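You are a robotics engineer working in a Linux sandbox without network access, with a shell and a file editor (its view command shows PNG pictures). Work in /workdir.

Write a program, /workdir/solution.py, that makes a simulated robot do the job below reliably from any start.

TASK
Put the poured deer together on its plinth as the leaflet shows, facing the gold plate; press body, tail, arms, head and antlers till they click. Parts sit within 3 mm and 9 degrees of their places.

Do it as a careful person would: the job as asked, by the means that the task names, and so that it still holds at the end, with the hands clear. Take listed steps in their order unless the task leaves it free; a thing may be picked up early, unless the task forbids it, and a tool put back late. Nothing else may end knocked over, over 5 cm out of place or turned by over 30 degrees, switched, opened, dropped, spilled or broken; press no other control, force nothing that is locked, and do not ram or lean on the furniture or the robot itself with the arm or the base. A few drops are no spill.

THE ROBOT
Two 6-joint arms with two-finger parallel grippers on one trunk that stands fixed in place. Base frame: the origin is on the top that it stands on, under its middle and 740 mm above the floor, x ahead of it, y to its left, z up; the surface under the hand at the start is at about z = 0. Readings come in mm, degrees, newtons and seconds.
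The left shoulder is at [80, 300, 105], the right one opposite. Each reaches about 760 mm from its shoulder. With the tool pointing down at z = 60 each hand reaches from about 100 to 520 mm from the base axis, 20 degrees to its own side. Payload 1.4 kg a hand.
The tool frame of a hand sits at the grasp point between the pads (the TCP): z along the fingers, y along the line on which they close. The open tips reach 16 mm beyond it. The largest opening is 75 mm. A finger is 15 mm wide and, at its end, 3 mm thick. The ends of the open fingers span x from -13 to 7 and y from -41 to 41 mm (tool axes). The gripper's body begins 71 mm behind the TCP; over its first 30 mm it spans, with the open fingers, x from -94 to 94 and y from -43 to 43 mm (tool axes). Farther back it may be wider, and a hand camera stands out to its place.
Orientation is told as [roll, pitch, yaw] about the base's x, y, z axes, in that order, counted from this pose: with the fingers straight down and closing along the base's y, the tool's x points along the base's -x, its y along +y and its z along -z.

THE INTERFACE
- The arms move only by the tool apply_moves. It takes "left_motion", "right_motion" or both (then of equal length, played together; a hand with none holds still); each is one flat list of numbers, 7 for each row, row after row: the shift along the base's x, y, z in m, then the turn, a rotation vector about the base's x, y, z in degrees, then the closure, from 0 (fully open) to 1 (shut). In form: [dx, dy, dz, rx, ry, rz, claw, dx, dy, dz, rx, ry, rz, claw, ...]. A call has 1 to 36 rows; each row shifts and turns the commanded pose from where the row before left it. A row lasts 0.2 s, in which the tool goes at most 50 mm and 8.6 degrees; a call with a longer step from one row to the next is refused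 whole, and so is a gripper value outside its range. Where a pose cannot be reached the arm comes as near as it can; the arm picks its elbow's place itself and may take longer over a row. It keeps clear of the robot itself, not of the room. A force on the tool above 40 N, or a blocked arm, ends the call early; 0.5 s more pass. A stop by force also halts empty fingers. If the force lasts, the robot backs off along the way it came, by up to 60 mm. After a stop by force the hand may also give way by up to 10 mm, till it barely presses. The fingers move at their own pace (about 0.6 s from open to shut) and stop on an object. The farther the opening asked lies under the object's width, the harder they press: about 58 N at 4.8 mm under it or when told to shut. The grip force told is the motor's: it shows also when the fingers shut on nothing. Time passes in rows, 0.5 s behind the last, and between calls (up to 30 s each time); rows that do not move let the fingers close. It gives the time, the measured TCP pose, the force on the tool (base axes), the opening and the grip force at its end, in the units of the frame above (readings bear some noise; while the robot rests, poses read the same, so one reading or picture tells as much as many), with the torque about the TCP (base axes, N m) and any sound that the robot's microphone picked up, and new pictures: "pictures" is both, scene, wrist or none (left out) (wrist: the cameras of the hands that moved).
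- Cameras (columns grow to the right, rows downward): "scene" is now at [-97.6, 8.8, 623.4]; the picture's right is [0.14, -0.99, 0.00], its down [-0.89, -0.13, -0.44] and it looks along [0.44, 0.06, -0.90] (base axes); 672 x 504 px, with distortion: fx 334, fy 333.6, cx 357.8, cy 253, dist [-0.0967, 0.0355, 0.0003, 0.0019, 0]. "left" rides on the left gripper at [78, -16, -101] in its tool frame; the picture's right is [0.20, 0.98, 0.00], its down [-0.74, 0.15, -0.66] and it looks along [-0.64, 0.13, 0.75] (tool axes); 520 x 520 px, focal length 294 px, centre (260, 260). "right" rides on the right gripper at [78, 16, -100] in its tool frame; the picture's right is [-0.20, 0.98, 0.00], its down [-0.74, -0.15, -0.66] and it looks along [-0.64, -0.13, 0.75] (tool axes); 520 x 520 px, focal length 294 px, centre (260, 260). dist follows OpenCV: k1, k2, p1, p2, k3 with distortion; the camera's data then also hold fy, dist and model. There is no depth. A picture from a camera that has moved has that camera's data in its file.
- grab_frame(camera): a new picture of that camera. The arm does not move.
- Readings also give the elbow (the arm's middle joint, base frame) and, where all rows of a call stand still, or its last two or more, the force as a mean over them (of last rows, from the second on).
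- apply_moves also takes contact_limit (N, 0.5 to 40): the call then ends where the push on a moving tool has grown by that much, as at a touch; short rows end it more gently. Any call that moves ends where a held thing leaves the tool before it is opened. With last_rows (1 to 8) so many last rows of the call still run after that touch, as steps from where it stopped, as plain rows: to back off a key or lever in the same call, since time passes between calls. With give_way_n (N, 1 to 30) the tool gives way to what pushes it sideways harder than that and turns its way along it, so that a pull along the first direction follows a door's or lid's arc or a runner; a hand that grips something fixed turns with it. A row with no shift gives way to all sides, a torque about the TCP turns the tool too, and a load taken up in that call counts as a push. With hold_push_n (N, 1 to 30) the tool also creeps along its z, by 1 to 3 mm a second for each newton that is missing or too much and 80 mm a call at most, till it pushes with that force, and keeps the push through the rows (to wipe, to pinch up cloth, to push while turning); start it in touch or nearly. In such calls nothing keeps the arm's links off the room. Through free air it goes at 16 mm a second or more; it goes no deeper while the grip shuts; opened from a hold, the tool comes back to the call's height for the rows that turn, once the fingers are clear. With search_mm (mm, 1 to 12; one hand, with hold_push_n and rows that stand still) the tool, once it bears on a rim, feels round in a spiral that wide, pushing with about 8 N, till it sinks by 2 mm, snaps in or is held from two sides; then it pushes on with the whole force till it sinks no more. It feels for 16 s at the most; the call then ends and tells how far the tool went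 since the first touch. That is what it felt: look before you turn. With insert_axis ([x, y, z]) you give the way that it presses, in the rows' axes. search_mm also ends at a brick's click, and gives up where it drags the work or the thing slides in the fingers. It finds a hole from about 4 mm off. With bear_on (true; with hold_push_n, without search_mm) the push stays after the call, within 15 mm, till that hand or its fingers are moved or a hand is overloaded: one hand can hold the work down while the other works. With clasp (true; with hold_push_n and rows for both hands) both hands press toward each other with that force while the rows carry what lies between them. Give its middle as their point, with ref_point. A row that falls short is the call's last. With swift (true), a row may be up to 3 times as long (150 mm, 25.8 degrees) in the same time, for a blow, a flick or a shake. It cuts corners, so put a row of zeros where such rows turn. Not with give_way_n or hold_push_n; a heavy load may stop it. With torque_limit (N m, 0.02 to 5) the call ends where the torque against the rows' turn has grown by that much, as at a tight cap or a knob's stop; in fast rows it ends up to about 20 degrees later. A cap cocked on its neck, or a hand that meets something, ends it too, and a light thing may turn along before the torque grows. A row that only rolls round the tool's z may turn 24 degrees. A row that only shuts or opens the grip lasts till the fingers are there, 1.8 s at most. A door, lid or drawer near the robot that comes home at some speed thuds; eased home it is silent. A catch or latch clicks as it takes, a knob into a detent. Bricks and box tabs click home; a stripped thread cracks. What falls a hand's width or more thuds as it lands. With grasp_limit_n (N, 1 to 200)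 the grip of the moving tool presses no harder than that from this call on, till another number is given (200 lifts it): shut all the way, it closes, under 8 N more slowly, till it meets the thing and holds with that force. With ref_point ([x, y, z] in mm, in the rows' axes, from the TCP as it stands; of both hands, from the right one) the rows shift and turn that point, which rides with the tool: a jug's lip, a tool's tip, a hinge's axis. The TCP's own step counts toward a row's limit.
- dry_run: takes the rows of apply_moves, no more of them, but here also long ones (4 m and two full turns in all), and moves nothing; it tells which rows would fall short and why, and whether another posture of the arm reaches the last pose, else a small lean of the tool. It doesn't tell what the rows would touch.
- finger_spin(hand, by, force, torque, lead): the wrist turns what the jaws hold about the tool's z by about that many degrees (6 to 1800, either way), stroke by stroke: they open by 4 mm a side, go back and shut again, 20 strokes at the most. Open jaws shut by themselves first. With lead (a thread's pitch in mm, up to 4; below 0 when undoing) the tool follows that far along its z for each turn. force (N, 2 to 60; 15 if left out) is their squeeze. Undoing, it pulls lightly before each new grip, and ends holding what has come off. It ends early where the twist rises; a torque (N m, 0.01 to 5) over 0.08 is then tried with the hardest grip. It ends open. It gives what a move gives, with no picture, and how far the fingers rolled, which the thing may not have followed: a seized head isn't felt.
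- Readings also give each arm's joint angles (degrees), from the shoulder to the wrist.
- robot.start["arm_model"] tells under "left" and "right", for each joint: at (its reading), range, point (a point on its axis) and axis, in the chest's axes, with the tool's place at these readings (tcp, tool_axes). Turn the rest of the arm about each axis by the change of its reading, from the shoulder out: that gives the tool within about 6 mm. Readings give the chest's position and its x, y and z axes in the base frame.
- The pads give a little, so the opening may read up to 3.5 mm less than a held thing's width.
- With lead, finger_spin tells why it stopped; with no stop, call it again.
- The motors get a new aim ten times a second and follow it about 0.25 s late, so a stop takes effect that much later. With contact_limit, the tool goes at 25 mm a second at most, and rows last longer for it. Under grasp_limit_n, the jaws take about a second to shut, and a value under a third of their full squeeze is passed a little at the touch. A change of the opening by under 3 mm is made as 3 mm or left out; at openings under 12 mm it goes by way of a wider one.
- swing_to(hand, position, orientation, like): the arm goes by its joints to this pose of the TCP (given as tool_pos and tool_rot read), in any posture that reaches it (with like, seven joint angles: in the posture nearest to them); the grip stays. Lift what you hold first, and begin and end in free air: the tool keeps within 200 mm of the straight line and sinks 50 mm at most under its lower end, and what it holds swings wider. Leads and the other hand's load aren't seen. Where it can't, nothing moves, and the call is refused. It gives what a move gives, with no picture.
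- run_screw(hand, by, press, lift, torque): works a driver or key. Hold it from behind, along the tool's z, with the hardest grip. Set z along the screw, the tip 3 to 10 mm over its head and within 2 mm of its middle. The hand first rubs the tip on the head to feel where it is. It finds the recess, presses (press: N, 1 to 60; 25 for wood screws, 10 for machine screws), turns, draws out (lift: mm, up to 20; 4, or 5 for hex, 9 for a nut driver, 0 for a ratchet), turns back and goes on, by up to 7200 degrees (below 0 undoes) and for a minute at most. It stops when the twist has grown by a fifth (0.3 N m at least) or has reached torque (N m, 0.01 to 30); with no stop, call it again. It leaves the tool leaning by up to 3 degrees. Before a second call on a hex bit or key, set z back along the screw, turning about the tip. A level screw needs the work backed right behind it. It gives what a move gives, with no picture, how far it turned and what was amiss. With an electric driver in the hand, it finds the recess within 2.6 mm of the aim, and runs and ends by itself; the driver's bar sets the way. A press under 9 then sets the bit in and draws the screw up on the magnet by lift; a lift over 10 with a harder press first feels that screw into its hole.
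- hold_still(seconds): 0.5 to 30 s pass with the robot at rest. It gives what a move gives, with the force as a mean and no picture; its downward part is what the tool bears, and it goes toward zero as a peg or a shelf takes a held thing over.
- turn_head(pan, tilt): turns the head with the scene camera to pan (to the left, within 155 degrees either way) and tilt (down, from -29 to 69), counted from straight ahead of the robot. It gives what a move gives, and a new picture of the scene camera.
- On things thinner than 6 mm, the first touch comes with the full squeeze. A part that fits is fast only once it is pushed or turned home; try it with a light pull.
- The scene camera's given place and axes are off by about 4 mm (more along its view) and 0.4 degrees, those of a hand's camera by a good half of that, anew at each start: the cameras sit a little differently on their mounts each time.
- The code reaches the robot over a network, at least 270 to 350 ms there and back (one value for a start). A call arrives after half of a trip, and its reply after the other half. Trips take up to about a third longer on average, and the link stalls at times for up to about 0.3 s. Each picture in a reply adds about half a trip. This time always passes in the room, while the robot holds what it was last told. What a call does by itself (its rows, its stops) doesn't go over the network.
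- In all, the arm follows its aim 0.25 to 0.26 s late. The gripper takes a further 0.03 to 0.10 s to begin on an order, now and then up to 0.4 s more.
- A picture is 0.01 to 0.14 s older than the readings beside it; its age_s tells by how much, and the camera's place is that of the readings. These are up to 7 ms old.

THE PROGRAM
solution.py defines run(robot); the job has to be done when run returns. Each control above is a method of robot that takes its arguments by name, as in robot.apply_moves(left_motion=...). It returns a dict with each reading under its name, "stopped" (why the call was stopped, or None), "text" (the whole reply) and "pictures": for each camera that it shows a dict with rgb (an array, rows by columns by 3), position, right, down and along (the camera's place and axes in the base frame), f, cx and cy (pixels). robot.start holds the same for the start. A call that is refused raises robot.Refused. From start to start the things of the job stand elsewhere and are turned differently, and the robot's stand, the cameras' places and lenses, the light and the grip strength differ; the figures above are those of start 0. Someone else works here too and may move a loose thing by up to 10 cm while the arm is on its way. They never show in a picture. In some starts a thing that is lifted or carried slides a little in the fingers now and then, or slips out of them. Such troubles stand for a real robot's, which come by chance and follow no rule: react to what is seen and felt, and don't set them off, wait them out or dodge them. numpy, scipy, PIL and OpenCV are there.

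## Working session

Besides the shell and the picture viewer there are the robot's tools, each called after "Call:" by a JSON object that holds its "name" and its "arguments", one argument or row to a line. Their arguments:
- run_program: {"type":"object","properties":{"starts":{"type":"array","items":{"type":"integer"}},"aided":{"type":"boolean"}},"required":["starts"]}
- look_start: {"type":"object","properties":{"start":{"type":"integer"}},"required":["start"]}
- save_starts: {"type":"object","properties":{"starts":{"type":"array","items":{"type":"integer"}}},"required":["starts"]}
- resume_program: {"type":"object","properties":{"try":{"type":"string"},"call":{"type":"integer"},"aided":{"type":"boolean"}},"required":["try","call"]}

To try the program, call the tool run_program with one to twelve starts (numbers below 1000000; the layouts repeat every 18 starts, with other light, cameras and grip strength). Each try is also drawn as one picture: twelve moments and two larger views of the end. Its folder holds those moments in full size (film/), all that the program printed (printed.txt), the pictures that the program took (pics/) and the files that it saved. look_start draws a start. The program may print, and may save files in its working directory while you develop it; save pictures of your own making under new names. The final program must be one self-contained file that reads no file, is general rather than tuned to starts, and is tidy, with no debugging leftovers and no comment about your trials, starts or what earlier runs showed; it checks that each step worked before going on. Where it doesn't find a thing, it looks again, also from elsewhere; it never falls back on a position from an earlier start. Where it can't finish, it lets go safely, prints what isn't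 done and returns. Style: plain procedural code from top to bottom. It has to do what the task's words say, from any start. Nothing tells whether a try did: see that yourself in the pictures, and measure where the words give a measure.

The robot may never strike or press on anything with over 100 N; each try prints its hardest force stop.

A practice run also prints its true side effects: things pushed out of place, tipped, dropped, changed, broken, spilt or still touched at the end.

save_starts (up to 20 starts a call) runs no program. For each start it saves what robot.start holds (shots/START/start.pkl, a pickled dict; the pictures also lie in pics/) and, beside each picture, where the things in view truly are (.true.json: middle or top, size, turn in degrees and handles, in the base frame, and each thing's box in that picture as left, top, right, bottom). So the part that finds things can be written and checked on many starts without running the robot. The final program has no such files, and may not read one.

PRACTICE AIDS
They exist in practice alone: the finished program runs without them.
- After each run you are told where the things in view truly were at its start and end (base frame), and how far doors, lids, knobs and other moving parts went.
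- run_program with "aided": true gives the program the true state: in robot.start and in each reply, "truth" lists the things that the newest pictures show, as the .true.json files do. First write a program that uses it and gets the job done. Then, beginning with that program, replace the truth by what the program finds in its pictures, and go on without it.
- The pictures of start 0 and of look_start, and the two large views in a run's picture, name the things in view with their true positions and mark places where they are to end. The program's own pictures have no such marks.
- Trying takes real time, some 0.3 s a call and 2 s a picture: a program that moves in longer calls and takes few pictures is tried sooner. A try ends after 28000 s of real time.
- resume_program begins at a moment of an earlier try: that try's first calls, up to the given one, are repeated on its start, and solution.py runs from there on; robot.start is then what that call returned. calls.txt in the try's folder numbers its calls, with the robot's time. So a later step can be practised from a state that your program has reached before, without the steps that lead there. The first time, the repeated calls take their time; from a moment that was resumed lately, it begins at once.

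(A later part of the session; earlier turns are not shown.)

```bash
cd /workdir; cat src/80_handling.py src/90_job.py
```

```text
# ---------------------------------------------------------------- handling parts

GRIP_N, FULL_GRIP, TOUCH_N, WIGGLE_N, MOST_N = 40, 200, 5, 6, 35
PUSHES = (12, 17, 22, 27, 31, 35, 39, 43)
TWISTS = (0, 3, 6, 2, -2, -6, -2, 3, 0)
SEATED_DOUBT = (0.25, 0.25, 0.25, 0.7, 0.7, 1.5)
LET_GO_DOUBT = (1, 1, 1.5, 3, 3, 3)
FEELERS = ((0, 0), (0, 0), (1.2, 0), (-1.2, 0), (0, 1.2), (0, -1.2))


def reach_for(robot, hand, name, grasp, width, cameras):
    """Bring the open fingers round a part, steering by pictures."""
    open_in_the_clear(robot, hand, width + 2 * FINGER_GAP)
    add_doubt(bottom_of(name), HELD_DOUBT / 2 if things[name]["on"] in HANDS else MOVED_DOUBT)
    for back in (BACK_OFF + 45, BACK_OFF):
        q = joints_at(hand, backed(pose_of(name) @ grasp, back))
        if back == BACK_OFF or room_at(hand, q) > 3 and free_gaps(hand, q[None], hands[hand]["width"])[0] > 8:
            travel(robot, hand, q)
            expect(look(robot, *cameras), name)
    settle(robot, hand, backed(pose_of(name) @ grasp, BACK_OFF), 1.2)
    glide(robot, hand, pose_of(name) @ grasp, 7)
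    look(robot, *cameras)
    settle(robot, hand, pose_of(name) @ grasp, 0.7)
    if np.linalg.norm(difference(pose_of(name) @ grasp, pose_of(hand))[:3]) > 3:
        raise Trouble(f"the {hand} hand does not get round the {name}")


def grip(robot, hand, name, grasp, width):
    """Shut the fingers on a part."""
    pose = inverse(pose_of(hand)) @ pose_of(name)
    hands[hand]["closure"] = 1.0
    drive(robot, hand, [REST], grasp_limit_n=GRIP_N)
    if not max(width - 5.5, 2) < hands[hand]["width"] < width + 1.7:
        set_opening(robot, hand, max(width, hands[hand]["width"]) + 2 * FINGER_GAP)
        raise Trouble(f"the fingers missed the {name}")
    place_thing(name, hand, frame((0, -(pose @ grasp)[1, 3], 0)) @ pose, HELD_DOUBT)
    things[name].update(width=width, fallen=False)


def let_go(robot, hand, width):
    set_opening(robot, hand, width + 2 * FINGER_GAP)
    back_away(robot, hand)


def pick(robot, name, plan):
    hand, lift, stood = plan["hand"], lift_for(name), (things[name]["on"], things[name]["pose"])
    park(robot, other(hand))
    reach_for(robot, hand, name, plan["grasp"], plan["width"], [hand])
    grip(robot, hand, name, plan["grasp"], plan["width"])
    start = pose_of(hand)
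    glide(robot, hand, raised(start, lift + 2), 5)
    seen = look(robot, hand)
    if stood[0] == "rack" and "rack" not in seen:
        lower(robot, hand, lambda height: raised(start, height + 5))
        place_thing(name, *stood, LET_GO_DOUBT)
        let_go(robot, hand, plan["width"])
        raise Trouble(f"the rack came up with the {name}")
    expect(seen, name)


def hand_over(robot, name, plan):
    giver, taker = plan["hand"], plan["to"]
    park(robot, taker)
    travel(robot, giver, joints_at(giver, plan["pose"] @ plan["grasp"]))
    reach_for(robot, taker, name, plan["hold"], plan["span"], HANDS)
    grip(robot, taker, name, plan["hold"], plan["span"])
    let_go(robot, giver, plan["width"])
    expect(look(robot, *HANDS), name)


def hidden_shares(hand, name, rays):
    """For each of the rays, the share of a held part that other things or its hand hide from that side."""
    points = apply(pose_of(name), skin(name)[::len(skin(name)) // 40])
    sight = points[None, :, None] - rays[:, None, None] * np.arange(3, 90, 3)[:, None]
    sight = np.concatenate([sight, np.zeros(sight.shape[:3] + (1,))], -1).reshape(-1, sight.shape[2], 4)
    gaps = np.minimum(gaps_to_things(sight, poses_without(name), 2), gaps_to_arm(sight, hand, joints_now(hand)[None], hands[hand]["width"]))
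    return (gaps < 0).reshape(len(rays), -1).mean(1)


def post_watcher(robot, hand, name, on, poses):
    """Bring the other hand's camera to watch a part from the side while the hand goes through the poses. Gives the cameras."""
    point, own = pose_of(name)[:3, 3] - 4 * UP, pose_of((hand, "camera"))[:3, 3]
    sides = np.array([about(2, azimuth) @ about(1, dip)[:, 0] for azimuth in range(0, 360, 12) for dip in (14, 26, 40, 55)])
    hidden = hidden_shares(hand, name, sides)

    def dislike(rays):
        shunned = 2 * (rays @ unit(point - own)) ** 2 + 1.5 * (rays @ poses[0][:3, 1]) ** 2
        return from_above(22)(rays) + shunned + 5 * hidden[np.argmax(rays @ sides.T, 1)]

    q = viewing_joints(other(hand), point, 150, dislike, [name, on], [joints_at(hand, T) for T in poses])
    if q is None or route(other(hand), q) is None:
        return [hand]
    travel(robot, other(hand), q)
    return list(HANDS)


def lower(robot, hand, goal):
    """Lower the hand through the poses goal(height) until it meets resistance. Gives the height that is left."""
    level = (pose_of(hand) - goal(0))[2, 3]
    while True:
        target = level - 12 if level > 17 else -6
        reply = drive(robot, hand, steps_along(hand, straight_line(hand, goal(target), 1.5)), contact_limit=TOUCH_N)
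        before, level = level, (pose_of(hand) - goal(0))[2, 3]
        if reply["stopped"]:
            return level
        if target < 0 or level > before - 6:
            drive(robot, hand, [np.r_[0, 0, max(level - target - 2, 0), 0, 0, 0]])
            return level


def pressing_pose(hand, T, point, force, give=1):
    """The pose to ask for so that the tool, read at T, presses straight down at its point; with give 0, the pose then read.

    The joints are springs: to press with a force, each is told to go on by as much as that force bends it.
    """
    q = joints_for(hand, T)
    torques = push_torques(hand, q, point)
    return tool_at(hand, q + force * (give * torques / JOINT_SPRINGS + np.r_[0, arm_error(hand)[SAG] * torques[1:5], 0]))


def lean_on(robot, hand, point, before, after, rows, **options):
    """Go from one state, a pose and a downward force, toward another.

    Gives the reply, the state that was reached, and how far the point then lies from where that state has it.
    """
    way = difference(after[0], before[0])
    states = [(nudged(before[0], share * way), before[1] + share * (after[1] - before[1])) for share in np.linspace(0, 1, rows + 1)]
    reply = drive(robot, hand, steps_through([pressing_pose(hand, T, point, force) for T, force in states]), **options)
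    state = states[rows_played(reply, rows)]
    return reply, state, apply(hands[hand]["read"], point) - apply(pressing_pose(hand, state[0], point, state[1], 0), point)


def wiggle(robot, hand, name):
    """Twist a part that sticks at the mouth of its hole to and fro under a light push, until it sinks."""
    start, point = hands[hand]["read"], things[name]["pose"][:3, 3]
    axis, state = frame(apply(start, point)), (start, 0)
    for twist in TWISTS:
        twisted = axis @ standing(0, 0, 0, twist) @ inverse(axis) @ start
        if twist and joint_room(joints_for(hand, twisted)) < 3:
            continue
        reply, state, drift = lean_on(robot, hand, point, state, (twisted, WIGGLE_N), 3)
        if reply["stopped"]:
            return
        if drift[2] < -2:
            break
    lean_on(robot, hand, point, state, (raised(state[0], min(drift[2], 0)), 0), 3)


def insert(robot, hand, name, goal, level, deep_enough, cameras):
    """Line a held part up over its place by pictures and lower it in; where it sticks, try again a little aside."""
    for feeler in FEELERS:
        aside = frame(pose_of(name)[:3, :2] @ feeler * (1, 1, 0))
        for _ in range(3):
            settle(robot, hand, aside @ goal(level + 3), 0.6)
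            expect(look(robot, *cameras), name)
            if np.linalg.norm(difference(aside @ goal(level + 3), pose_of(hand))[:2]) < 1:
                break
        level = lower(robot, hand, lambda height: aside @ goal(height))
        if level > min(deep_enough, 5):
            wiggle(robot, hand, name)
            bottom = raised(pose_of(hand), (goal(0) - pose_of(hand))[2, 3])
            level = lower(robot, hand, lambda height: raised(bottom, height))
        if level < deep_enough:
            return
        add_doubt(name, HELD_DOUBT / 2)
        add_doubt("plinth", MOVED_DOUBT / 2)
    raise Trouble(f"the {name} does not go in")


def press(robot, hand, name):
    """Press a held part straight down in its place, harder and harder, until it clicks."""
    park(robot, other(hand))
    start, point = hands[hand]["read"], things[name]["pose"][:3, 3]
    state, sunk = (start, 0), 0
    for force in np.unique(np.minimum(PUSHES, hardest_push(hand, joints_for(hand, start), point))):
        reply, state, drift = lean_on(robot, hand, point, state, (raised(start, -sunk), force), 5, grasp_limit_n=FULL_GRIP)
        if reply["stopped"]:
            return
        sunk = np.clip(sunk - drift[2], 0, CATCH[kind_of(name)] + 3)
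        if has_clicked(name) or state[1] < force or np.hypot(*drift[:2]) > 6 or np.linalg.norm(reply[hand + "_force"]) > MOST_N:
            break
    lean_on(robot, hand, point, state, (raised(start, -sunk), 2), 10)


def has_clicked(name):
    return belief["clicks"] > things[name].get("clicks before", np.inf)


def leave(robot, hand, name, on, cameras):
    """Let go of a part that has been set down, and see how it stands."""
    width = things[name]["width"]
    add_doubt(name, HELD_DOUBT)
    if on:
        add_doubt(bottom_of(on), MOVED_DOUBT / 2)
    if has_clicked(name):
        place_thing(name, *PLACES[name], SEATED_DOUBT)
    look(robot, *cameras)
    if not has_clicked(name):
        place_thing(name, on, inverse(pose_of(on)) @ pose_of(name), LET_GO_DOUBT)
    let_go(robot, hand, width)
    add_doubt(bottom_of(name), MOVED_DOUBT / 2)
    seen = look(robot, *cameras)
    if not has_clicked(name):
        expect(seen, name)


def put(robot, name, plan):
    """Set a held part down on the table, in the rack or in its place."""
    hand, on, pose = plan["hand"], plan["to"], plan["pose"]
    mouth = MOUTH[kind_of(name)] if on else 0
    catch = CATCH.get(kind_of(name), 0) if on and on == PLACES[name][0] else 0
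    seat = PLACES[name][1] if catch else pose

    def goal(height):
        return raised(pose_of(on) @ seat, height) @ inverse(things[name]["pose"])

    park(robot, other(hand))
    add_doubt(name, HELD_DOUBT / 2)
    if on:
        add_doubt(bottom_of(on), MOVED_DOUBT)
    for height in (mouth + 45, mouth + 7):
        q = joints_at(hand, goal(height))
        if height == mouth + 7 or room_at(hand, q) > 3 and free_gaps(hand, q[None], hands[hand]["width"])[0] > 12:
            travel(robot, hand, q)
            expect(look(robot, hand), name, on)
    lowest = arm_balls(hand, joints_at(hand, goal(catch))[None], hands[hand]["width"])
    if gaps_to_things(lowest, poses_without(name))[0] < -1:
        raise Trouble(f"the {name} has slid too far in the fingers")
    cameras = [hand]
    if on:
        cameras = post_watcher(robot, hand, name, on, [*map(goal, np.linspace(mouth + 7, 0, 3)), backed(goal(0), BACK_OFF)])
    insert(robot, hand, name, goal, mouth, catch + 2.2 if on else 5, cameras)
    if catch and np.allclose(pose, seat) and not has_clicked(name):
        press(robot, hand, name)
        cameras = [hand]
        if not has_clicked(name) and not (name in look(robot, hand) and sits_in_place(name)):
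            raise Trouble(f"the {name} does not go in")
    leave(robot, hand, name, on, cameras)
    if on is None and pose[2, 2] > 0.99:
        place_thing(name, None, standing(*pose_of(name)[:2, 3], 0, heading(pose_of(name)[:3, 0])), table_doubt(name, pose, 2))


def press_home(robot, name, plan):
    """Take a new hold of a part that stands in its place, and press it."""
    hand, host = plan["hand"], things[name]["on"]
    park(robot, other(hand))
    reach_for(robot, hand, name, plan["grasp"], plan["width"], [hand])
    grip(robot, hand, name, plan["grasp"], plan["width"])
    press(robot, hand, name)
    leave(robot, hand, name, host, [hand])
    if not has_clicked(name):
        raise Trouble(f"the {name} does not click")


def shove(robot, name, plan):
    """Push a part over the table with the fingertips."""
    hand = plan["hand"]
    park(robot, other(hand))
    reach_for(robot, hand, name, plan["grasp"], SHOVING_WIDTH, [hand])
    start = pose_of(hand)
    drive(robot, hand, steps_along(hand, straight_line(hand, frame(plan["shift"]) @ start, 4)), contact_limit=2 * TOUCH_N)
    place_thing(name, None, frame((pose_of(hand) - start)[:3, 3] * (1, 1, 0)) @ pose_of(name), FALLEN_DOUBT)
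    things[name]["fallen"] = True
    back_away(robot, hand)


def lay_down(robot, hand):
    """Set what a hand holds down on a clear spot, whichever way up it hangs."""
    name = held_by(hand)
    corners, width = apply(things[name]["pose"], SHAPES[name]["corners"]), things[name]["width"]
    park(robot, other(hand))
    for tilt, spot in product((0, 25, 50), free_spots(name)):
        T = frame((*spot, 0), tool_axes(heading(spot - arm_base(hand)[:2]), tilt))
        T = raised(T, -min(apply(T, corners)[:, 2].min(), apply(T, (0, 0, 16))[2]))
        q = joints_at(hand, np.array([raised(T, LIFT), raised(T, -6), backed(T, BACK_OFF)]))
        if room_at(hand, q).min() > 4 and free_gaps(hand, q[:1], width + 2 * FINGER_GAP)[0] > 8:
            travel(robot, hand, q[0])
            lower(robot, hand, lambda height: raised(T, height))
            mark_fallen(name)
            let_go(robot, hand, width)
            return
    raise Trouble(f"there is no room to put the {name} down")
# ---------------------------------------------------------------- the job

MOST_STEPS, MOST_TROUBLES = 45, 16


def is_home(name):
    if things[name]["on"] != PLACES[name][0]:
        return False
    aside, high, angle = misfit(name)
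    return has_clicked(name) if kind_of(name) in CATCH else aside < 2 and high < 2 and angle < 5


def awaits_press(name):
    return things[name]["on"] == PLACES[name][0] and kind_of(name) in CATCH and sits_in_place(name)


def free_hands(robot):
    """Take both hands out of whatever they are close to."""
    for hand in HANDS:
        drive(robot, hand, [REST] * 3)
    for hand in HANDS:
        name = held_by(hand)
        if name in PLACES and (has_clicked(name) or sits_in_place(name)):
            host, place = PLACES[name]
            place_thing(name, host, place if has_clicked(name) else inverse(pose_of(host)) @ pose_of(name), LET_GO_DOUBT)
            let_go(robot, hand, things[name]["width"])
        elif not name and gaps_to_things(padded(balls_now(hand)[None]), poses_without())[0] < 4:
            back_away(robot, hand)
    for hand in filter(held_by, HANDS):
        q = joints_at(hand, np.array([raised(pose_of(hand), height) for height in range(0, 64, 4)]))
        clear = (free_gaps(hand, q, hands[hand]["width"]) > 6) | (room_at(hand, q) < 2)
        if not clear[0]:
            glide(robot, hand, raised(pose_of(hand), 4 * np.argmax(np.r_[clear, True])), 4)


def recover(robot, name):
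    """After a step has gone wrong: free the hands, and make sure of where the part and its place are."""
    free_hands(robot)
    if has_clicked(name):
        place_thing(name, *PLACES[name], SEATED_DOUBT)
        return
    park(robot, *HANDS)
    for hand in HANDS:
        if not held_by(hand):
            set_opening(robot, hand, OPENING)
    check_table(robot, name if has_fallen(name) else None)
    for thing in dict.fromkeys(("plinth", bottom_of(name))):
        if thing in ("plinth", "rack") and things[thing]["on"] is None and not confirm(robot, thing):
            seek_with_load(robot, thing)
    if things[name]["on"] in HANDS:
        add_doubt(name, HELD_DOUBT)
        if name in look(robot, things[name]["on"]):
            return
        lay_down(robot, things[name]["on"])
    fell_from = things[name].pop("fell_from", None)
    if fell_from is not None and name in PLACES and misfit(name, fell_from)[0] < 5:
        place_thing(name, PLACES[name][0], raised(PLACES[name][1], CATCH.get(kind_of(name), 0)), LET_GO_DOUBT)
    elif fell_from is not None:
        place_thing(name, None, fell_from, FALLEN_DOUBT)
    if things[name]["on"] is None and has_fallen(name) or not confirm(robot, name):
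        things[name]["fallen"] = has_fallen(name) or things[name]["on"] is not None or "lay" in things[name]
        seek(robot, name)


def carry_on(robot, name, plan):
    """Do the first stretch of a plan."""
    holder = things[name]["on"]
    if plan is None and holder in HANDS:
        lay_down(robot, holder)
        seek(robot, name)
    elif plan is None:
        raise Trouble(f"there is no way to take hold of the {name}")
    elif "shift" in plan:
        shove(robot, name, plan)
        raise Trouble(f"the {name} had to be pushed to where it can be taken hold of")
    elif "to" not in plan:
        press_home(robot, name, plan)
    elif holder not in HANDS:
        pick(robot, name, plan)
    elif plan["to"] in HANDS:
        hand_over(robot, name, plan)
    else:
        put(robot, name, plan)


def bring(robot, name):
    """Bring a part home, step by step, planning anew from what is seen after each."""
    shunned, troubles, unsure = [], 0, False
    if kind_of(name) in CATCH:
        things[name]["clicks before"] = belief["clicks"]
    for step in range(MOST_STEPS):
        plan = None
        try:
            if unsure:
                recover(robot, name)
            elif step == 0:
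                check_table(robot)
            unsure = False
            if is_home(name):
                place_thing(name, PLACES[name][0], PLACES[name][1] if kind_of(name) != "collar" else things[name]["pose"], SEATED_DOUBT)
                return
            plan = plan_press(name, shunned) if awaits_press(name) else plan_carry(name, shunned)
            if plan is None and things[name]["on"] is None:
                plan = plan_shove(name, shunned)
            carry_on(robot, name, plan)
        except Trouble as trouble:
            print(f"{name}: {trouble}")
            shunned, troubles, unsure = shunned + [plan] * (plan is not None), troubles + (1 if plan else 3), True
            if troubles >= MOST_TROUBLES:
                break
    raise Trouble(f"the {name} could not be brought home")


def shift_plinth(robot):
    """Move the plinth a little where the arms could hardly build on it as it stands."""
    plan = plan_plinth()
    if plan is None:
        return
    try:
        pick(robot, "plinth", plan)
        put(robot, "plinth", plan)
    except Trouble as trouble:
        print(f"plinth: {trouble}")
        recover(robot, "plinth")
        if things["plinth"]["on"] in HANDS:
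            put(robot, "plinth", plan)


def withdraw(robot):
    """Put down what the hands still hold and take them out of the way."""
    try:
        free_hands(robot)
        for hand in filter(held_by, HANDS):
            lay_down(robot, hand)
        park(robot, *HANDS)
    except Trouble as trouble:
        print(f"The hands could not be cleared: {trouble}.")


def run(robot):
    left = list(PLACES)
    try:
        survey(robot)
        shift_plinth(robot)
        while left:
            bring(robot, left[0])
            left.pop(0)
    except Trouble as trouble:
        print(f"Stopping: {trouble}.")
    withdraw(robot)
    print(f"Not done: {', '.join(left)}." if left else "The deer is put together.")
```

```bash
cd /workdir; cat src/60_plans.py
```

```text
# ---------------------------------------------------------------- choosing how to bring a part

BACK_OFF, FINGER_GAP, LIFT, FIRM_PUSH = 28, 3.5, 15, 32
SHOVE, SHOVING_WIDTH = 65, 5
TOLLS = {None: 5.0, "rack": 8.0, "hand": 6.0}
GOOD_ENOUGH = (6.5, 12, 16, 20, 23)  # costs under which no wider search for a plan is worth while


def room_at(hand, q):
    return joint_room(q - arm_error(hand)[ZEROS])


def tightness(room, gap):
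    """The cost of working with so many degrees to the joints' stops and so many mm to other things."""
    costs = np.maximum(12 - room, 0) ** 2 / 40 + 4 * np.maximum(3.5 - room, 0)
    costs = costs + np.maximum(4 - gap, 0) ** 2 / 5 + 12 * np.maximum(0.5 - gap, 0)
    return np.where((room > -1) & (gap > -0.8), costs, np.inf)


def crowding(hand, q, width):
    """The cost of coming so near to the robot's own parts, the other arm being parked, that it may not go there."""
    gap = gaps_to_robot(hand, q, width, PARKED)
    return np.where(gap > -2, np.maximum(14 - gap, 0) ** 2 / 20, np.inf)


def lift_for(name):
    """How far a part has to be lifted to come free."""
    return MOUTH[kind_of(name)] + 6 if things[name]["on"] in things else LIFT


def grounded(name):
    """A part's pose; where it lies on the table, without the error in its height."""
    lowest = apply(pose_of(name), SHAPES[name]["corners"])[:, 2].min()
    return raised(pose_of(name), -lowest if lowest < 2.5 else 0)


def stance_costs(hand, name, poses, grasps, widths, lift, wanted=True):
    """What it costs to take or leave a part at each of the poses with each wanted grasp; inf where that can't be done."""
    costs = np.full((len(poses), len(grasps)), np.inf)
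    T = np.array(poses)[:, None] @ grasps[None]
    lowest = T[..., 2, 3] + 15 * T[..., 2, 2] - np.abs(T[..., 2, 1]) * (widths / 2 + FINGER_GAP)
    k, g = np.nonzero((T[..., 2, 2] < 0.1) & (lowest > 1) & wanted)
    T = T[k, g]
    q = np.stack([joints_at(hand, S) for S in (T, raised(T, lift), backed(T, BACK_OFF / 2), backed(T, BACK_OFF))], 1)
    room, gap, crowd, around = room_at(hand, q).min(1), np.full(len(T), 25.0), np.zeros(len(T)), poses_without(name)
    for station, finger_gap in ((0, FINGER_GAP), (1, 0), (2, FINGER_GAP), (3, FINGER_GAP), (0, 0)):
        left = np.flatnonzero(np.isfinite(tightness(room, gap) + crowd))
        for some in (left[i:i + 2000] for i in range(0, len(left), 2000)):
            stance = hand, q[some, station], widths[g[some]] + 2 * finger_gap
            gap[some] = np.minimum(gap[some], gaps_to_things(padded(arm_balls(*stance)), around, 8))
            crowd[some] = np.maximum(crowd[some], crowding(*stance))
    costs[k, g] = tightness(room, gap) + crowd + (np.degrees(np.arccos(np.clip(-T[:, 2, 2], -1, 1))) / 45) ** 2
    return costs


def pressing_costs(hand, name, grasps):
    """What speaks against pressing a part home with each grasp: an arm that can't bear it, or a pinch far from the peg."""
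    q, point = joints_at(hand, pose_of(PLACES[name][0]) @ PLACES[name][1] @ grasps), np.linalg.inv(grasps)[:, :3, 3]
    bent = q + np.clip(0.8 * FIRM_PUSH * push_torques(hand, q, point) / JOINT_SPRINGS, -MOST_LAG, MOST_LAG)
    hindered = crowding(hand, bent, 20) + np.maximum(3 - room_at(hand, bent), 0) / 2
    aside = np.linalg.norm((grasps @ (-1.5, 0, 9, 1))[:, :2], axis=1)
    return np.maximum(FIRM_PUSH - hardest_push(hand, q, point), 0) / 3 + np.minimum(hindered, 10) + np.maximum(aside - 12, 0)


def final_costs(hand, name, grasps, widths, early=True):
    """The poses on its host in which a part may be let go (early: before it clicks), and what each costs with each grasp."""
    (host, pose), kind = PLACES[name], kind_of(name)
    poses = [pose @ standing(0, 0, 0, yaw) for yaw in range(0, 360 if kind == "leg" else 1, 15)]
    if early and kind != "leg":
        poses.append(raised(pose, CATCH.get(kind, 2.5)))
    costs = stance_costs(hand, name, [pose_of(host) @ pose for pose in poses], grasps, widths, MOUTH[kind] + 6)
    if kind in CATCH:
        possible = np.flatnonzero(np.isfinite(costs[0]))
        costs[0, possible] += pressing_costs(hand, name, grasps[possible]) if len(possible) else 0
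    if kind != "leg":
        costs[1:] += 2.5
    return poses, costs


def space_around(name, spots):
    """How far each of the spots [n, 3] is from the other things and from the arms' feet."""
    gaps = np.min([distance_to(thing, apply(inverse(pose), spots)) for thing, pose in poses_without(name).items()], axis=0)
    return np.minimum(gaps, np.hypot(spots[:, 0] - 60, np.abs(spots[:, 1]) - 300) - 70)


def free_spots(name):
    """Clear spots on the table: one between the arms and one before each."""
    grid = np.array(list(product(range(150, 440, 15), range(-390, 400, 15), [20])), float)
    gaps = space_around(name, grid)
    needed = np.abs(SHAPES[name]["corners"][:, :2]).max() + 15
    spots = [np.argmax(np.minimum(gaps, needed + 50) - 0.25 * np.linalg.norm(grid[:, :2] - wish, axis=1))
             for wish in ((240, 0), (300, 200), (300, -200))]
    return [grid[i, :2] for i in dict.fromkeys(spots) if gaps[i] > needed]


def waiting_poses(name):
    """Where a part can be put down for a new grasp: pairs of a carrier and a pose on it."""
    ups = {"arm": RESTS["arm"], "antler": RESTS["antler"], "tail": []}.get(kind_of(name), [UP])
    if "lay" in things[name] and all(angle_between(things[name]["lay"], up) > 20 for up in ups):
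        ups = [*ups, things[name]["lay"]]
    poses = [(None, standing(*spot, 0, yaw) @ rest_pose(name, up))
             for up in ups for spot in free_spots(name) for yaw in range(0, 360, min(20 * len(ups), 40))]
    if kind_of(name) in PEGGED:
        poses += [("rack", pose) for pose in free_posts(name)]
    return poses


def passing_costs(giver, grasps, widths, giving, taking):
    """What it costs to pass a part from each of the grasps giving to each of the grasps taking, as far as the hands go."""
    costs = np.full((len(giving), len(taking)), np.inf)
    between = np.linalg.inv(grasps[giving])[:, None] @ grasps[taking][None]
    a, b = np.nonzero(between[..., 2, 2] < 0.5)
    shut = padded(hand_balls(other(giver), 0))
    spread = hand_balls(other(giver), 1) - hand_balls(other(giver), 0)
    gap = np.full(len(a), 25.0)
    for giver_back, taker_back in ((0, 0), (0, 14), (14, 0)):
        left = np.flatnonzero(gap > 1.5)
        for some in (left[i:i + 2000] for i in range(0, len(left), 2000)):
            T = raised(backed(between[a[some], b[some]], taker_back), giver_back)
            balls = shut + (widths[taking[b[some]], None, None] + 2 * FINGER_GAP * (giver_back == 0)) * spread
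            gap[some] = np.minimum(gap[some], gaps_to_hand(carried(T, balls), widths[giving[a[some]]] + 2 * FINGER_GAP * (giver_back > 0)))
    costs[a, b] = np.where(gap > 1.5, tightness(90, gap - 1), np.inf)
    return costs


@cache
def meeting_candidates():
    chance, T = np.random.default_rng(0), np.tile(np.eye(4), (20000, 1, 1))
    T[:, :3, :3] = Rotation.random(len(T), random_state=chance).as_matrix()
    T[:, :3, 3] = chance.uniform((170, -200, 70), (480, 200, 300), (len(T), 3))
    return T


def meeting_pose(name, giver, holds, widths):
    """A pose of the part at which both hands can work freely; holds and widths are the giver's, then the taker's."""
    poses, room = meeting_candidates(), np.full(len(meeting_candidates()), 25.0)
    pair = list(zip((giver, other(giver)), holds, widths))
    for (hand, grasp, _), back in product(pair, (0, 45)):
        room = np.minimum(room, room_at(hand, joints_at(hand, backed(poses @ grasp, back))))
        poses, room = poses[room > 6], room[room > 6]
    poses, room = poses[:600], room[:600]
    if not len(poses):
        return None
    gap, around = np.full(len(poses), 30.0), poses_without(name)
    for (hand, grasp, width), (partner, its_grasp, its_width) in (pair, pair[::-1]):
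        for back in (0, 45):
            stance = hand, joints_at(hand, backed(poses @ grasp, back)), width + 2 * FINGER_GAP
            balls = padded(arm_balls(*stance))
            apart = gaps_to_arm(balls[:, -13:], partner, joints_at(partner, poses @ its_grasp), its_width)
            gap = np.minimum.reduce([gap, gaps_to_things(balls, around, 30), gaps_to_robot(*stance, PARKED) - 15, apart + 10])
    over = np.min([np.linalg.norm(poses[:, :2, 3] - pose[:2, 3], axis=1) for pose in around.values()], axis=0)
    costs = np.where(gap > 12, -room / 8 - gap / 12 + poses[:, 2, 3] / 120 - np.minimum(over, 90) / 90, np.inf)
    return poses[costs.argmin()] if np.isfinite(costs.min()) else None


def cheapest(costs, count):
    order = np.argsort(costs)[:count]
    return order[np.isfinite(costs[order])]


def shunning_costs(hand, grasps, shunned):
    """Grasps that are like those of plans that failed cost more."""
    turns = [np.linalg.norm((grasps - plan["grasp"])[:, :3, :3], axis=(1, 2)) for plan in shunned if plan["hand"] == hand and "width" in plan]
    return sum(4.0 * np.exp(-(turned_by / 0.7) ** 2) for turned_by in turns)


def misfit(name, pose=None):
    """How far a part is from its place: mm aside, mm too high, and degrees."""
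    pose = pose_of(name) if pose is None else pose
    step = difference(pose, pose_of(PLACES[name][0]) @ PLACES[name][1])
    angle = angle_between(pose[:3, 2], UP) if kind_of(name) == "leg" else np.linalg.norm(step[3:])
    return np.hypot(*step[:2]), step[2], angle


def sits_in_place(name):
    """Tells whether a part is so far in its place that it would stay there, at its catch if it has one."""
    if PLACES[name][0] not in things:
        return False
    aside, high, angle = misfit(name)
    return aside < 3 and -3 < high < CATCH.get(kind_of(name), 2) + 2.6 and angle < 15


def plan_press(name, shunned):
    """The best hand and grasp for pressing home a part that stands in its place."""
    grasps, widths, dislike = grasps_of(name)
    costs = np.array([stance_costs(hand, name, [pose_of(name)], grasps, widths, -misfit(name)[1])[0] + dislike
                      + 2 * pressing_costs(hand, name, grasps) + shunning_costs(hand, grasps, shunned) for hand in HANDS])
    side, number = np.unravel_index(costs.argmin(), costs.shape)
    if np.isfinite(costs.min()):
        return {"hand": HANDS[side], "grasp": grasps[number], "width": widths[number], "cost": costs.min()}
    return None


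@lru_cache(maxsize=2)
def passing_table(name, giver):
    """What passing a part costs, by the taker's grasp and the giver's, as far as worked out. The last grasp is the held one."""
    return np.full((len(grasps_of(name)[0]) + 1,) * 2, np.nan, np.float32)


def fill_passing_table(name, giver, grasps, widths, giving, taking):
    table = passing_table(name, giver)
    giving = giving[np.isnan(table[np.ix_(taking, giving)]).any(0)]
    for some in (giving[i:i + 200] for i in range(0, len(giving), 200)):
        cells = np.ix_(taking, some)
        table[cells] = np.fmax(table[cells], passing_costs(giver, grasps, widths, some, taking).T)


def move_costs(ends, stays, tolls, passes, dislike):
    """For each hand, move and grasp: what it costs to bring the part home by way of that move.

    The moves are, in this order: to the ends of the way, to the stops on it, and into each grasp of the other hand.
    Also gives what the rest costs for a hand that takes a grasp.
    """
    costs = ends
    for _ in range(5):
        ahead = {hand: costs[hand].min(0) + dislike[hand] for hand in HANDS}
        after = np.min([(stays[hand] + ahead[hand]).min(1) for hand in HANDS], axis=0) + tolls
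        passed = {hand: passes[hand] + (ahead[other(hand)][:, None] + TOLLS["hand"]).astype(np.float32) for hand in HANDS}
        costs = {hand: np.vstack([ends[hand], stays[hand] + after[:, None], np.fmin(passed[hand], np.inf)], dtype=np.float32) for hand in HANDS}
    return costs, {hand: costs[hand].min(0) + dislike[hand] for hand in HANDS}


def best_start(costs):
    """The hand and the number of the grasp that cost least."""
    hand = min(HANDS, key=lambda hand: costs[hand].min())
    return hand, costs[hand].argmin()


def plan_carry(name, shunned):
    """The cheapest way to bring a part to its place. Gives its first carry: hand, grasp, and where the part goes next."""
    grasps, widths, dislike = grasps_of(name)
    holder, stops = things[name]["on"], waiting_poses(name)
    grasps, widths = np.concatenate([grasps, [inverse(things[name]["pose"])]]), np.r_[widths, things[name].get("width", 0)]
    dislike = {hand: np.r_[dislike, np.inf] + shunning_costs(hand, grasps, shunned) for hand in HANDS}
    start, ends, stays, passes = {}, {}, {}, {}
    for hand in HANDS:
        if holder in HANDS:
            start[hand] = np.r_[np.full(len(grasps) - 1, np.inf), 0 if hand == holder else np.inf]
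        else:
            start[hand] = stance_costs(hand, name, [grounded(name)], grasps, widths, lift_for(name))[0] + dislike[hand]
        finals, ends[hand] = final_costs(hand, name, grasps, widths)
        ends[hand] += shunning_costs(hand, grasps, shunned)
        stays[hand], passes[hand] = np.full((len(stops), len(grasps)), np.inf), passing_table(name, hand)
        passes[hand][:, -1] = np.nan
    moves = [(PLACES[name][0], pose) for pose in finals] + stops
    tolls, depth, plan = np.array([TOLLS[on] for on, _ in stops]), 0, None

    for _ in range(40):
        costs, ahead = move_costs(ends, stays, tolls, passes, dislike)
        totals = {hand: start[hand] + costs[hand].min(0) for hand in HANDS}
        least = min(total.min() for total in totals.values())
        if depth < len(GOOD_ENOUGH) and least > GOOD_ENOUGH[depth]:
            for hand in HANDS:
                if depth < 2:
                    wanted = np.isfinite(start[hand]) | np.isfinite(ahead[hand]) | (depth > 0)
                    stays[hand] = stance_costs(hand, name, [pose_of(on) @ pose for on, pose in stops], grasps, widths, LIFT, wanted)
                if depth > 0:
                    takers = cheapest(ahead[other(hand)], 40 if depth < 3 else 300)
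                    fill_passing_table(name, hand, grasps, widths, np.arange(len(grasps) - 1), takers)
                fill_passing_table(name, hand, grasps, widths, cheapest(start[hand], 80), cheapest(ahead[other(hand)], 400))
            depth += 1
            continue
        if not np.isfinite(least):
            break
        (hand, number), way = best_start(totals), []
        while len(way) < 6:
            move = costs[hand][:, number].argmin()
            way.append({"hand": hand, "grasp": grasps[number], "width": widths[number], "cost": least})
            if move < len(moves):
                way[-1].update(to=moves[move][0], pose=moves[move][1])
                if move < len(finals):
                    return way[0]
                hand, number = best_start({each: stays[each][move - len(finals)] + ahead[each] for each in HANDS})
                continue
            pair = [number, move - len(moves)]
            meeting = meeting_pose(name, hand, grasps[pair], widths[pair])
            if meeting is None:
                alike = [np.linalg.norm((grasps - grasps[g])[:, :3, :3], axis=(1, 2)) < 0.35 for g in pair]
                passes[hand][np.ix_(alike[1], alike[0])] = np.inf
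                break
            hand, number = other(hand), pair[1]
            way[-1].update(to=hand, pose=meeting, hold=grasps[number], span=widths[number])
    return None


def shoving_cost(name, pose, shift):
    """What speaks against pushing a part by a shift: things in its way, and a new place that is cramped or far off."""
    points, end = apply(pose, skin(name)[::12]), middle_of(name, pose) + shift
    gaps = [space_around(name, points + share * shift).min() for share in np.linspace(0, 1, 7)]
    far = min(np.linalg.norm((end - arm_base(hand))[:2]) for hand in HANDS)
    return max(min(gaps[0], 4) - min(gaps), 0) + (max(70 - gaps[-1], 0) + max(far - 360, 0) + max(170 - end[0], 0)) / 6


def shoving_poses(name, pose, ahead, chance):
    """Poses of the tool in a part's frame, with the fingertips just behind it as it goes ahead, and what speaks against each."""
    middle, R = middle_of(name, pose), Rotation.random(12000, random_state=chance).as_matrix()
    back, aside, high = chance.uniform((0, -8, 0), (55, 8, 1), (len(R), 3)).T
    T = np.tile(np.eye(4), (len(R), 1, 1))
    T[:, :3, :3], T[:, :3, 3] = R, middle - back[:, None] * ahead + aside[:, None] * np.cross(UP, ahead) - R @ FINGERTIPS[:3]
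    T[:, 2, 3] += 4 + high * (1.7 * middle[2] - 4) - middle[2]
    fit, fingers = np.flatnonzero(R[:, 2, 2] < -0.15), hand_balls("left", SHOVING_WIDTH + 2 * FINGER_GAP)[:ON_FINGERS]
    for S, least, most in ((T, 3, 8), (frame(16 * ahead) @ T, -99, -1.5), (backed(T, BACK_OFF / 2), 3, 99), (backed(T, BACK_OFF), 3, 99)):
        balls = carried(inverse(pose) @ S[fit], fingers)
        gaps = (distance_to(name, balls[..., :3].reshape(-1, 3)).reshape(-1, ON_FINGERS) - balls[..., 3]).min(1)
        fit = fit[(least < gaps) & (gaps < most)]
    return inverse(pose) @ T[fit], (2 * np.abs(R[:, :, 1] @ ahead) + np.abs(aside) / 5 + 3 * np.abs(high - 0.35))[fit]


def plan_shove(name, shunned):
    """The best way to push a part that can't be taken hold of to a better place, or None."""
    pose, chance, best = grounded(name), np.random.default_rng(len(shunned)), {"cost": np.inf}
    for ahead in sorted(ring(0, 1, n=18), key=lambda ahead: shoving_cost(name, pose, SHOVE * ahead)):
        least = shoving_cost(name, pose, SHOVE * ahead) + sum(3 * max(plan["shift"] @ ahead / SHOVE, 0) for plan in shunned if "shift" in plan)
        if least > best["cost"]:
            continue
        grasps, dislike = shoving_poses(name, pose, ahead, chance)
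        stations = [frame(share * SHOVE * ahead) @ pose for share in (0, 0.33, 0.67, 1)]
        for hand in HANDS if len(grasps) else ():
            costs = least + dislike + stance_costs(hand, name, stations, grasps, np.full(len(grasps), SHOVING_WIDTH), 5).max(0)
            if costs.min() < best["cost"]:
                best = {"hand": hand, "grasp": grasps[costs.argmin()], "shift": SHOVE * ahead, "cost": costs.min()}
    return best if "hand" in best else None


def assembly_cost(plinth):
    """What it would cost to bring home the parts that are hard to reach, with the plinth at that pose."""
    as_they_are, cost = dict(things), 0
    things["plinth"] = {"on": None, "pose": plinth}
    for name, (host, pose) in PLACES.items():
        if kind_of(name) in CATCH:
            grasps, widths, dislike = grasps_of(name)
            cost += min(20, *((final_costs(hand, name, grasps, widths, early=False)[1] + dislike).min() for hand in HANDS))
        things[name] = {"on": host, "pose": pose}
    things.clear()
    things.update(as_they_are)
    return cost


def plan_plinth():
    """Where the arms can hardly build on the plinth as it stands: a carry that shifts and turns it a little. Else None."""
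    grasps, widths, _ = grasps_of("plinth")
    start, around = pose_of("plinth"), poses_without("plinth")
    rim = np.c_[ring(8, 53), np.zeros(48)]
    least_gap = min(gaps_to_things(carried(start[None], rim + (0, 0, 22, 0)), around, 30)[0], 20)
    taking = {hand: stance_costs(hand, "plinth", [start], grasps, widths, LIFT)[0] for hand in HANDS}
    best, least = None, assembly_cost(start) - 6
    for angle, yaw in product(range(0, 360, 45), (-22, 0, 22)) if least > 8 else ():
        pose = frame(about(2, angle) @ (38, 0, 0)) @ start @ standing(0, 0, 0, yaw)
        if gaps_to_things(carried(pose[None], rim + (0, 0, 22, 0)), around, 30)[0] < least_gap:
            continue
        costs = np.array([taking[hand] + stance_costs(hand, "plinth", [pose], grasps, widths, LIFT)[0] for hand in HANDS])
        cost = assembly_cost(pose) + costs.min() / 2 if np.isfinite(costs.min()) else np.inf
        if cost < least:
            side, number = np.unravel_index(costs.argmin(), costs.shape)
            best, least = {"hand": HANDS[side], "grasp": grasps[number], "width": widths[number], "to": None, "pose": pose}, cost
    return best
```

```bash
cd /workdir; cat src/50_room.py src/55_grasps.py; cat dev/sim.py dev/mk.sh dev/full.py
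```

```text
# ---------------------------------------------------------------- keeping clear

BOOTH = (790, 670)
# Balls that fill the trunk's foot and the left arm's: x, y, z, radius.
FEET = np.array([(16, 11, 32, 38), (4, 5, 80, 31), (55, 300, 75, 58)] + [
    (x, 300 + side * y, 44, 22) for x, y in ((35, 92), (61, 98), (81, 89), (88, 70), (88, 45)) for side in BOTH])
# Balls by which the robot keeps its right hand clear of itself: the same, and the share of the opening that adds to y.
GUARDS = np.array([(93, 31, -110, 0, 0), (83, 15, -107, 13, 0), (28, 7, -105, 12, 0), (-57, 0, -87, 39, 0), (-44, 0, -174, 29, 0)] + [
    (x, side * y, z, radius, side * share) for side in BOTH for x, y, z, radius, share in (
        (4, 2, 14, 1, 0.5), (-8, 2, 14, 1, 0.5), (-11, -3, -20, 18, 0.5), (-43, 7, -47, 18, 0.5), (-84, 14, -59, 11, 0.5),
        (-3, 11, -53, 14, 0.5), (-72, 24, -70, 22, 0))])


def distance_field(shape):
    """A grid of distances from a shape, below zero inside it."""
    step = max(2.0, np.ptp(shape["corners"], axis=0).max() / 70)
    low, high = shape["corners"].min(0) - 14, shape["corners"].max(0) + 14 + step
    grid = np.stack(np.meshgrid(*[np.arange(a, b, step) for a, b in zip(low, high)], indexing="ij"), -1).astype(np.float32)
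    values = np.full(grid.shape[:3], np.inf, np.float32)
    for piece in shape["pieces"]:
        if piece["planes"] is not None:
            planes = piece["planes"].astype(np.float32)
            for layer, points in zip(values, grid):
                np.minimum(layer, (points @ planes[:, :3].T + planes[:, 3]).max(-1), out=layer)
    return {"low": low, "high": grid[-1, -1, -1], "step": step, "values": values}


FIELDS = {name: distance_field(shape) for name, shape in {**SHAPES, "finger": FINGERS[1], "wrist": WRIST}.items()}


def distance_to(name, local):
    """How far points [n, 3] in a shape's own frame are from it."""
    field = FIELDS[name]
    inside = np.clip(local, field["low"], field["high"])
    near = map_coordinates(field["values"], ((inside - field["low"]) / field["step"]).T, order=1, mode="nearest")
    return np.where(near > 0, np.hypot(near, np.linalg.norm(local - inside, axis=1)), near)


def carried(T, balls):
    """Balls [m, 4] or [n, m, 4] as the poses T[n] place them."""
    centres = balls[..., :3] @ T[:, :3, :3].transpose(0, 2, 1) + T[:, None, :3, 3]
    return np.concatenate([centres, np.broadcast_to(balls[..., 3:], centres.shape[:2] + (1,))], -1)


def link_balls(hand, q):
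    shoulder, elbow, forearm_end, wrist = np.moveaxis(arm_points(hand, q)[0], 1, 0)
    plane = about(2, -SIDE[hand] * q[:, 0])
    knuckle = elbow + 60 * (plane @ about(1, q[:, 1] + q[:, 2] - 90))[..., 2]
    motor = wrist + 70 * (plane @ about(1, q[:, 1:4].sum(1) - 180))[..., 0]
    chain = [(shoulder + (elbow - shoulder) * t, 46) for t in (0.3, 0.55, 0.8)] + [(elbow, 55), (knuckle, 55)]
    chain += [(knuckle + (forearm_end - knuckle) * t, 46) for t in (0.25, 0.5, 0.75, 1)] + [(motor, 30)]
    return np.stack([np.c_[centre, np.full(len(q), radius)] for centre, radius in chain], 1)


def arm_balls(hand, q, width):
    """Balls [n, m, 4] that fill an arm at the joint angles q[n], with one opening or one for each."""
    shut = hand_balls(hand, 0)
    balls = shut + np.reshape(width, (-1, 1, 1)) * (hand_balls(hand, 1) - shut)
    balls = np.concatenate([carried(tool_at(hand, q), balls), link_balls(hand, q)], 1)
    return carried(base_error(hand, arm_error(hand))[None], balls.reshape(-1, 4)).reshape(balls.shape)


def gaps_to_things(balls, poses, far=25.0):
    """For each set of balls, the least gap to the table, the booth's walls and the things at poses; far at most."""
    centres, radii = balls[..., :3].reshape(-1, 3), balls[..., 3].ravel()
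    gaps = np.minimum(np.minimum.reduce([centres[:, 2], BOOTH[0] - centres[:, 0], BOOTH[1] - np.abs(centres[:, 1])]) - radii, far)
    for name, pose in poses.items():
        corners = apply(pose, SHAPES[name]["corners"])
        low, high = corners.min(0) - far, corners.max(0) + far
        near = np.flatnonzero(centres[:, 2] - radii < high[2])
        near = near[((centres[near] + radii[near, None] > low) & (centres[near] - radii[near, None] < high)).all(1)]
        if len(near):
            gaps[near] = np.minimum(gaps[near], distance_to(name, apply(inverse(pose), centres[near])) - radii[near])
    return gaps.reshape(balls.shape[:2]).min(1)


def gaps_between(balls, others):
    """For each set of balls, the least gap to the other balls [n, k, 4] or [1, k, 4]."""
    return np.min([(np.linalg.norm(balls[..., :3] - ball[:, None, :3], axis=-1) - balls[..., 3] - ball[:, 3:]).min(1)
                   for ball in np.moveaxis(others, 1, 0)], axis=0)


def gaps_to_hand(balls, width):
    """For each set of balls, given in a tool's frame, the least gap to that hand."""
    x, y, z, radius = np.moveaxis(balls, -1, 0)
    beside = np.stack([x, np.abs(y) - np.reshape(width, (-1, 1)) / 2, z], -1)
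    gaps = np.minimum(distance_to("finger", beside.reshape(-1, 3)), distance_to("wrist", balls[..., :3].reshape(-1, 3)) - 6)
    return (gaps.reshape(x.shape) - radius).min(1)


def gaps_to_links(balls, hand, q):
    """For each set of balls, the least gap to an arm's links at the joint angles q[n] or q[1], less the robot's margin."""
    links = link_balls(hand, q)
    links[:, 4:, 3] += 14
    return np.minimum(gaps_between(balls, links), gaps_between(balls, np.array([[(*arm_base(hand), 62)]])))


def gaps_to_arm(balls, hand, q, width, links=True):
    """For each set of balls, the least gap to an arm, or to its hand alone, at the joint angles q[n] or q[1]."""
    T = base_error(hand, arm_error(hand)) @ tool_at(hand, q)
    gaps = gaps_to_hand(carried(np.linalg.inv(T), balls), width)
    return np.minimum(gaps, gaps_to_links(balls, hand, q)) if links else gaps


def gaps_to_robot(hand, q, width, partner_at, load=np.zeros((0, 4))):
    """How far an arm and its load are from the trunk, the feet and the other arm's links, by the readings as the robot goes."""
    q = q - arm_error(hand)[ZEROS]
    guards = (GUARDS[:, :4] + np.reshape(width, (-1, 1, 1)) * GUARDS[:, 4:] * (0, 1, 0, 0)) * (1, -SIDE[hand], 1, 1)
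    T = tool_at(hand, q)
    balls = np.concatenate([carried(T, guards), carried(T, load), link_balls(hand, q)[:, 3:]], 1)
    x, y, z, radius = np.moveaxis(balls, -1, 0)
    pole = np.hypot(x - 32 + z / 3, y) - 21
    plate = np.sqrt(sum(np.maximum(off, 0) ** 2 for off in (np.abs(x - 60) - 35, np.abs(np.abs(y) - 300) - 100, z - 20)))
    return np.minimum.reduce([(np.minimum(pole, plate) - radius).min(1), gaps_to_links(balls, other(hand), partner_at[None]),
                              gaps_between(np.stack([x, np.abs(y), z, radius], -1), FEET[None])])


def padded(balls):
    """The balls with a margin that grows with their size."""
    return np.concatenate([balls[..., :3], balls[..., 3:] + 0.25 * np.minimum(balls[..., 3:], 20)], -1)


def joints_now(hand):
    return joints_at(hand, pose_of(hand))


def balls_now(hand):
    return arm_balls(hand, joints_now(hand)[None], hands[hand]["width"])[0]


def held_by(hand):
    return next((name for name in things if things[name]["on"] == hand), None)


def free_gaps(hand, q, width):
    """At each of the joint angles q[n], the least gap between the arm with its load and all else, as things stand."""
    name, partner, load = held_by(hand), other(hand), np.zeros((0, 4))
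    if name:
        points = apply(things[name]["pose"], skin(name)[::max(len(skin(name)) // 150, 1)])
        load = np.c_[points, np.full(len(points), 0.5)]
    T = base_error(hand, arm_error(hand)) @ tool_at(hand, q)
    balls = np.concatenate([padded(arm_balls(hand, q, width)), carried(T, load)], 1)
    return np.minimum.reduce([gaps_to_things(balls, poses_without(name)),
                              0.6 * gaps_to_robot(hand, q, width, joints_now(partner), load[::3]),
                              gaps_to_arm(balls, partner, joints_now(partner)[None], hands[partner]["width"], links=False)])
# ---------------------------------------------------------------- grasps


def fan(*azimuths, lean=0):
    """Closing lines across an axis that leans from z toward x; each is the y axis of a frame."""
    return [about(1, lean) @ about(2, azimuth - 90) for azimuth in azimuths]


# Where a thing may be pinched: the point, the lines along which the fingers may close, and what speaks against that pinch.
ALL_ROUND = fan(*range(0, 180, 15))
PINCHES = {
    "plinth": [((0, 0, 48), fan(0), 0)],
    "leg": [((0, 0, 20), ALL_ROUND, 0)],
    "body": [((0, 0, 55), ALL_ROUND, 0), ((0, 0, 30), fan(90), 0.5)],
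    "tail": [((0, 3.8, 11), ALL_ROUND, 0), ((0, 3.8, 11), fan(0, lean=20) + fan(0, lean=-20), 0.5)],
    "arm": [((6.5, 0, 5.5), fan(90), 0), ((6.5, 0, 5.5), fan(78, 102), 1), ((20.7, 0, -12.9), fan(90), 1),
            ((21.8, 0, -17), fan(0, 15, -15, 35, -35, lean=-15), 1), ((22.8, 0, -21), fan(0, 15, -15, lean=-15), 1.5),
            ((16, 0, -11.5), fan(0, lean=66), 3)],
    "collar": [((0, 0, 7), ALL_ROUND, 0)],
    "head": [((0, 0, 18), [about(0, slant) for slant in (0, 12, -12)], 0), ((0, 0, 18), fan(0), 1),
             ((0, 0, 23), fan(0, lean=90), 1)],
    "antler": [((3, 0, 17), fan(90), 0), ((0, 0, 7.5), ALL_ROUND, 0.5), ((6, 0, 31), fan(90), 1), ((13, 0, 23.5), fan(90), 2),
               ((0, 0, -5), fan(90), 1.5)],
}
PAD_SPOTS = ((-1, 0, 12), (-2, 0, 6))


@cache
def skin(name, spacing=1.3):
    """Points spread over the surface of a thing."""
    shape, chance, points = SHAPES[name], np.random.default_rng(0), []
    for piece in shape["pieces"]:
        if piece["planes"] is not None:
            corners = shape["corners"][piece["index"]]
            faces = corners[ConvexHull(corners).simplices]
            area = np.linalg.norm(np.cross(faces[:, 1] - faces[:, 0], faces[:, 2] - faces[:, 0]), axis=1) / 2
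            chosen = chance.choice(len(faces), int(area.sum() / spacing ** 2), p=area / area.sum())
            points += [corners, np.einsum("nk,nkd->nd", chance.dirichlet((1, 1, 1), len(chosen)), faces[chosen])]
    return np.vstack(points)


def pinch(points):
    """Where the two pads meet a part's skin (tool's frame), how steeply it slopes there, and how far it juts out beside them."""
    x, y, z = points.T
    front, back, inner = (np.interp(-z, -FINGER_CUTS[:, 0], column) for column in FINGER_CUTS.T[1:4])
    inside = np.minimum(np.minimum(FINGER_CUTS[0, 0] - z, front - x), (x - back) * 0.75)
    if (inside > 1.2).sum() < 10 or z.min() < -48:
        return None
    touches, slope, ledge = [], 0, 0
    for side in BOTH:
        out = side * y - inner
        touches.append(points[(inside > 0) & (out > out[inside > 0].max() - 0.15)].mean(0))
        slope = max(slope, (out[inside > -1.2].max() - out[inside > 1.2].max()) / 2.4)
        ledge = max(ledge, out[inside > -3].max() - out[inside > 0].max())
    return touches, slope, ledge


@cache
def grasps_of(name):
    """Poses of the tool in a part's frame, with the part's width there and a cost."""
    points, found = skin(name), []
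    for point, lines, dislike in PINCHES[kind_of(name)]:
        tilts = np.arange(-180, 180, 7.5 if name == "collar" else 15 if len(lines) > 5 else 10)
        for line, tilt, flip, spot in product(lines, tilts, (0, 180), PAD_SPOTS):
            R = line @ about(1, tilt) @ FINGERS_DOWN @ about(2, flip)
            G = frame(point - R @ spot, R)
            met = pinch(apply(inverse(G), points))
            if met is None:
                continue
            (a, b), slope, ledge = met
            askew = np.hypot(*(b - a)[::2]) / (b - a)[1]
            if slope < 0.4 and askew < 0.4 and (b - a)[1] < 66 and np.hypot(*((a + b) / 2 - spot)[::2]) < 12:
                found.append((G @ frame((0, (a + b)[1] / 2, 0)), (b - a)[1], dislike + 4 * slope + 4 * askew + max(ledge - 0.8, 0)))
    return tuple(np.array(column) for column in zip(*found))
exec(open('/workdir/dev/base.py').read())
def walk(name,rng,noise=1.0):
    """follow plans with noisy grasps; returns text"""
    txt=''; shunned=[]
    def jit(): return rng.normal(0,1,6)*(0.5,0.1,0.5,0.6,1.0,0.6)*noise
    for k in range(12):
        t0=time.time(); p=plan_carry(name,shunned); dt=time.time()-t0
        if p is None: return txt+' FAIL'
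        ti=lambda P:int(angle_between((P@p['grasp'])[:3,2],-UP))
        if dt>25: txt+=f'[{dt:.0f}s]'
        if things[name]['on'] not in HANDS:
            txt+=f" ({p['cost']:.0f}){p['hand'][0].upper()}{ti(pose_of(name))}"
            place_thing(name,p['hand'],nudged(inverse(p['grasp']),jit()),np.ones(6)); things[name]['width']=p['width']; continue
        if p['to'] in HANDS:
            place_thing(name,p['to'],nudged(inverse(p['hold']),jit()),np.ones(6)); things[name]['width']=p['span']; txt+='>'+p['to'][0].upper(); continue
        done=p['to']==PLACES[name][0]
        txt+=f">{'' if done else (p['to'] or 'table')[0]}{ti(pose_of(p['to'])@p['pose'])}"+('^' if done and p['pose'][2,3]>PLACES[name][1][2,3]+1 else '')
        place_thing(name,p['to'],p['pose'],np.ones(6))
        if done:
            if txt[-1]=='^' and kind_of(name) in CATCH:
                p=plan_press(name,[]); txt+=' NOPRESS' if p is None else f" p{p['hand'][0].upper()}{ti(pose_of(name))}({p['cost']:.0f})"
            return txt
    return txt+' LOOP'
def setup(s,rng=None):
    st=pickle.load(open(f'/workdir/shots/{s}/start.pkl','rb')); start_belief(st)
    for n,(on,T) in truth_all(start_truth(s)).items(): place_thing(n,on,T,np.ones(6))
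    for n in ('body','first leg','second leg'):
        if n not in things: place_thing(n,None,standing(650,500),np.ones(6))
    if rng is not None:
        for h in HANDS: belief['mean'][hands[h]['slot'][:12]]=rng.normal(0,1,12)*ARM_DOUBT[:12]*0.8
if __name__=='__main__':
  for s in map(int,sys.argv[2:]):
    rng=np.random.default_rng(s+100*int(sys.argv[1])); setup(s,rng); line=[]; t0=time.time()
    c0=assembly_cost(pose_of('plinth')); p=plan_plinth(); head=f'{c0:.0f}'
    if p: head+=f"->{assembly_cost(p['pose']):.0f} {difference(p['pose'],pose_of('plinth'))[[0,1,5]].round()} {int(time.time()-t0)}s"; place_thing('plinth',None,p['pose'],np.ones(6))
    for name in PLACES:
        if name in things and pose_of(name)[0,3]!=650: line.append(''.join(w[:2] for w in name.split())+walk(name,rng))
        place_thing(name,*PLACES[name],np.ones(6))
    print(s,head,'|'.join(line),int(time.time()-t0),flush=True)
#!/bin/bash
cd /workdir; cat src/*.py dev/debug.py dev/$1.py > solution.py; python -m py_compile solution.py && wc -l solution.py
_run=run
def run(robot):
    try: _run(_Spy(robot))
    except Exception: say(_tb.format_exc()); raise
    finally: dump()
```

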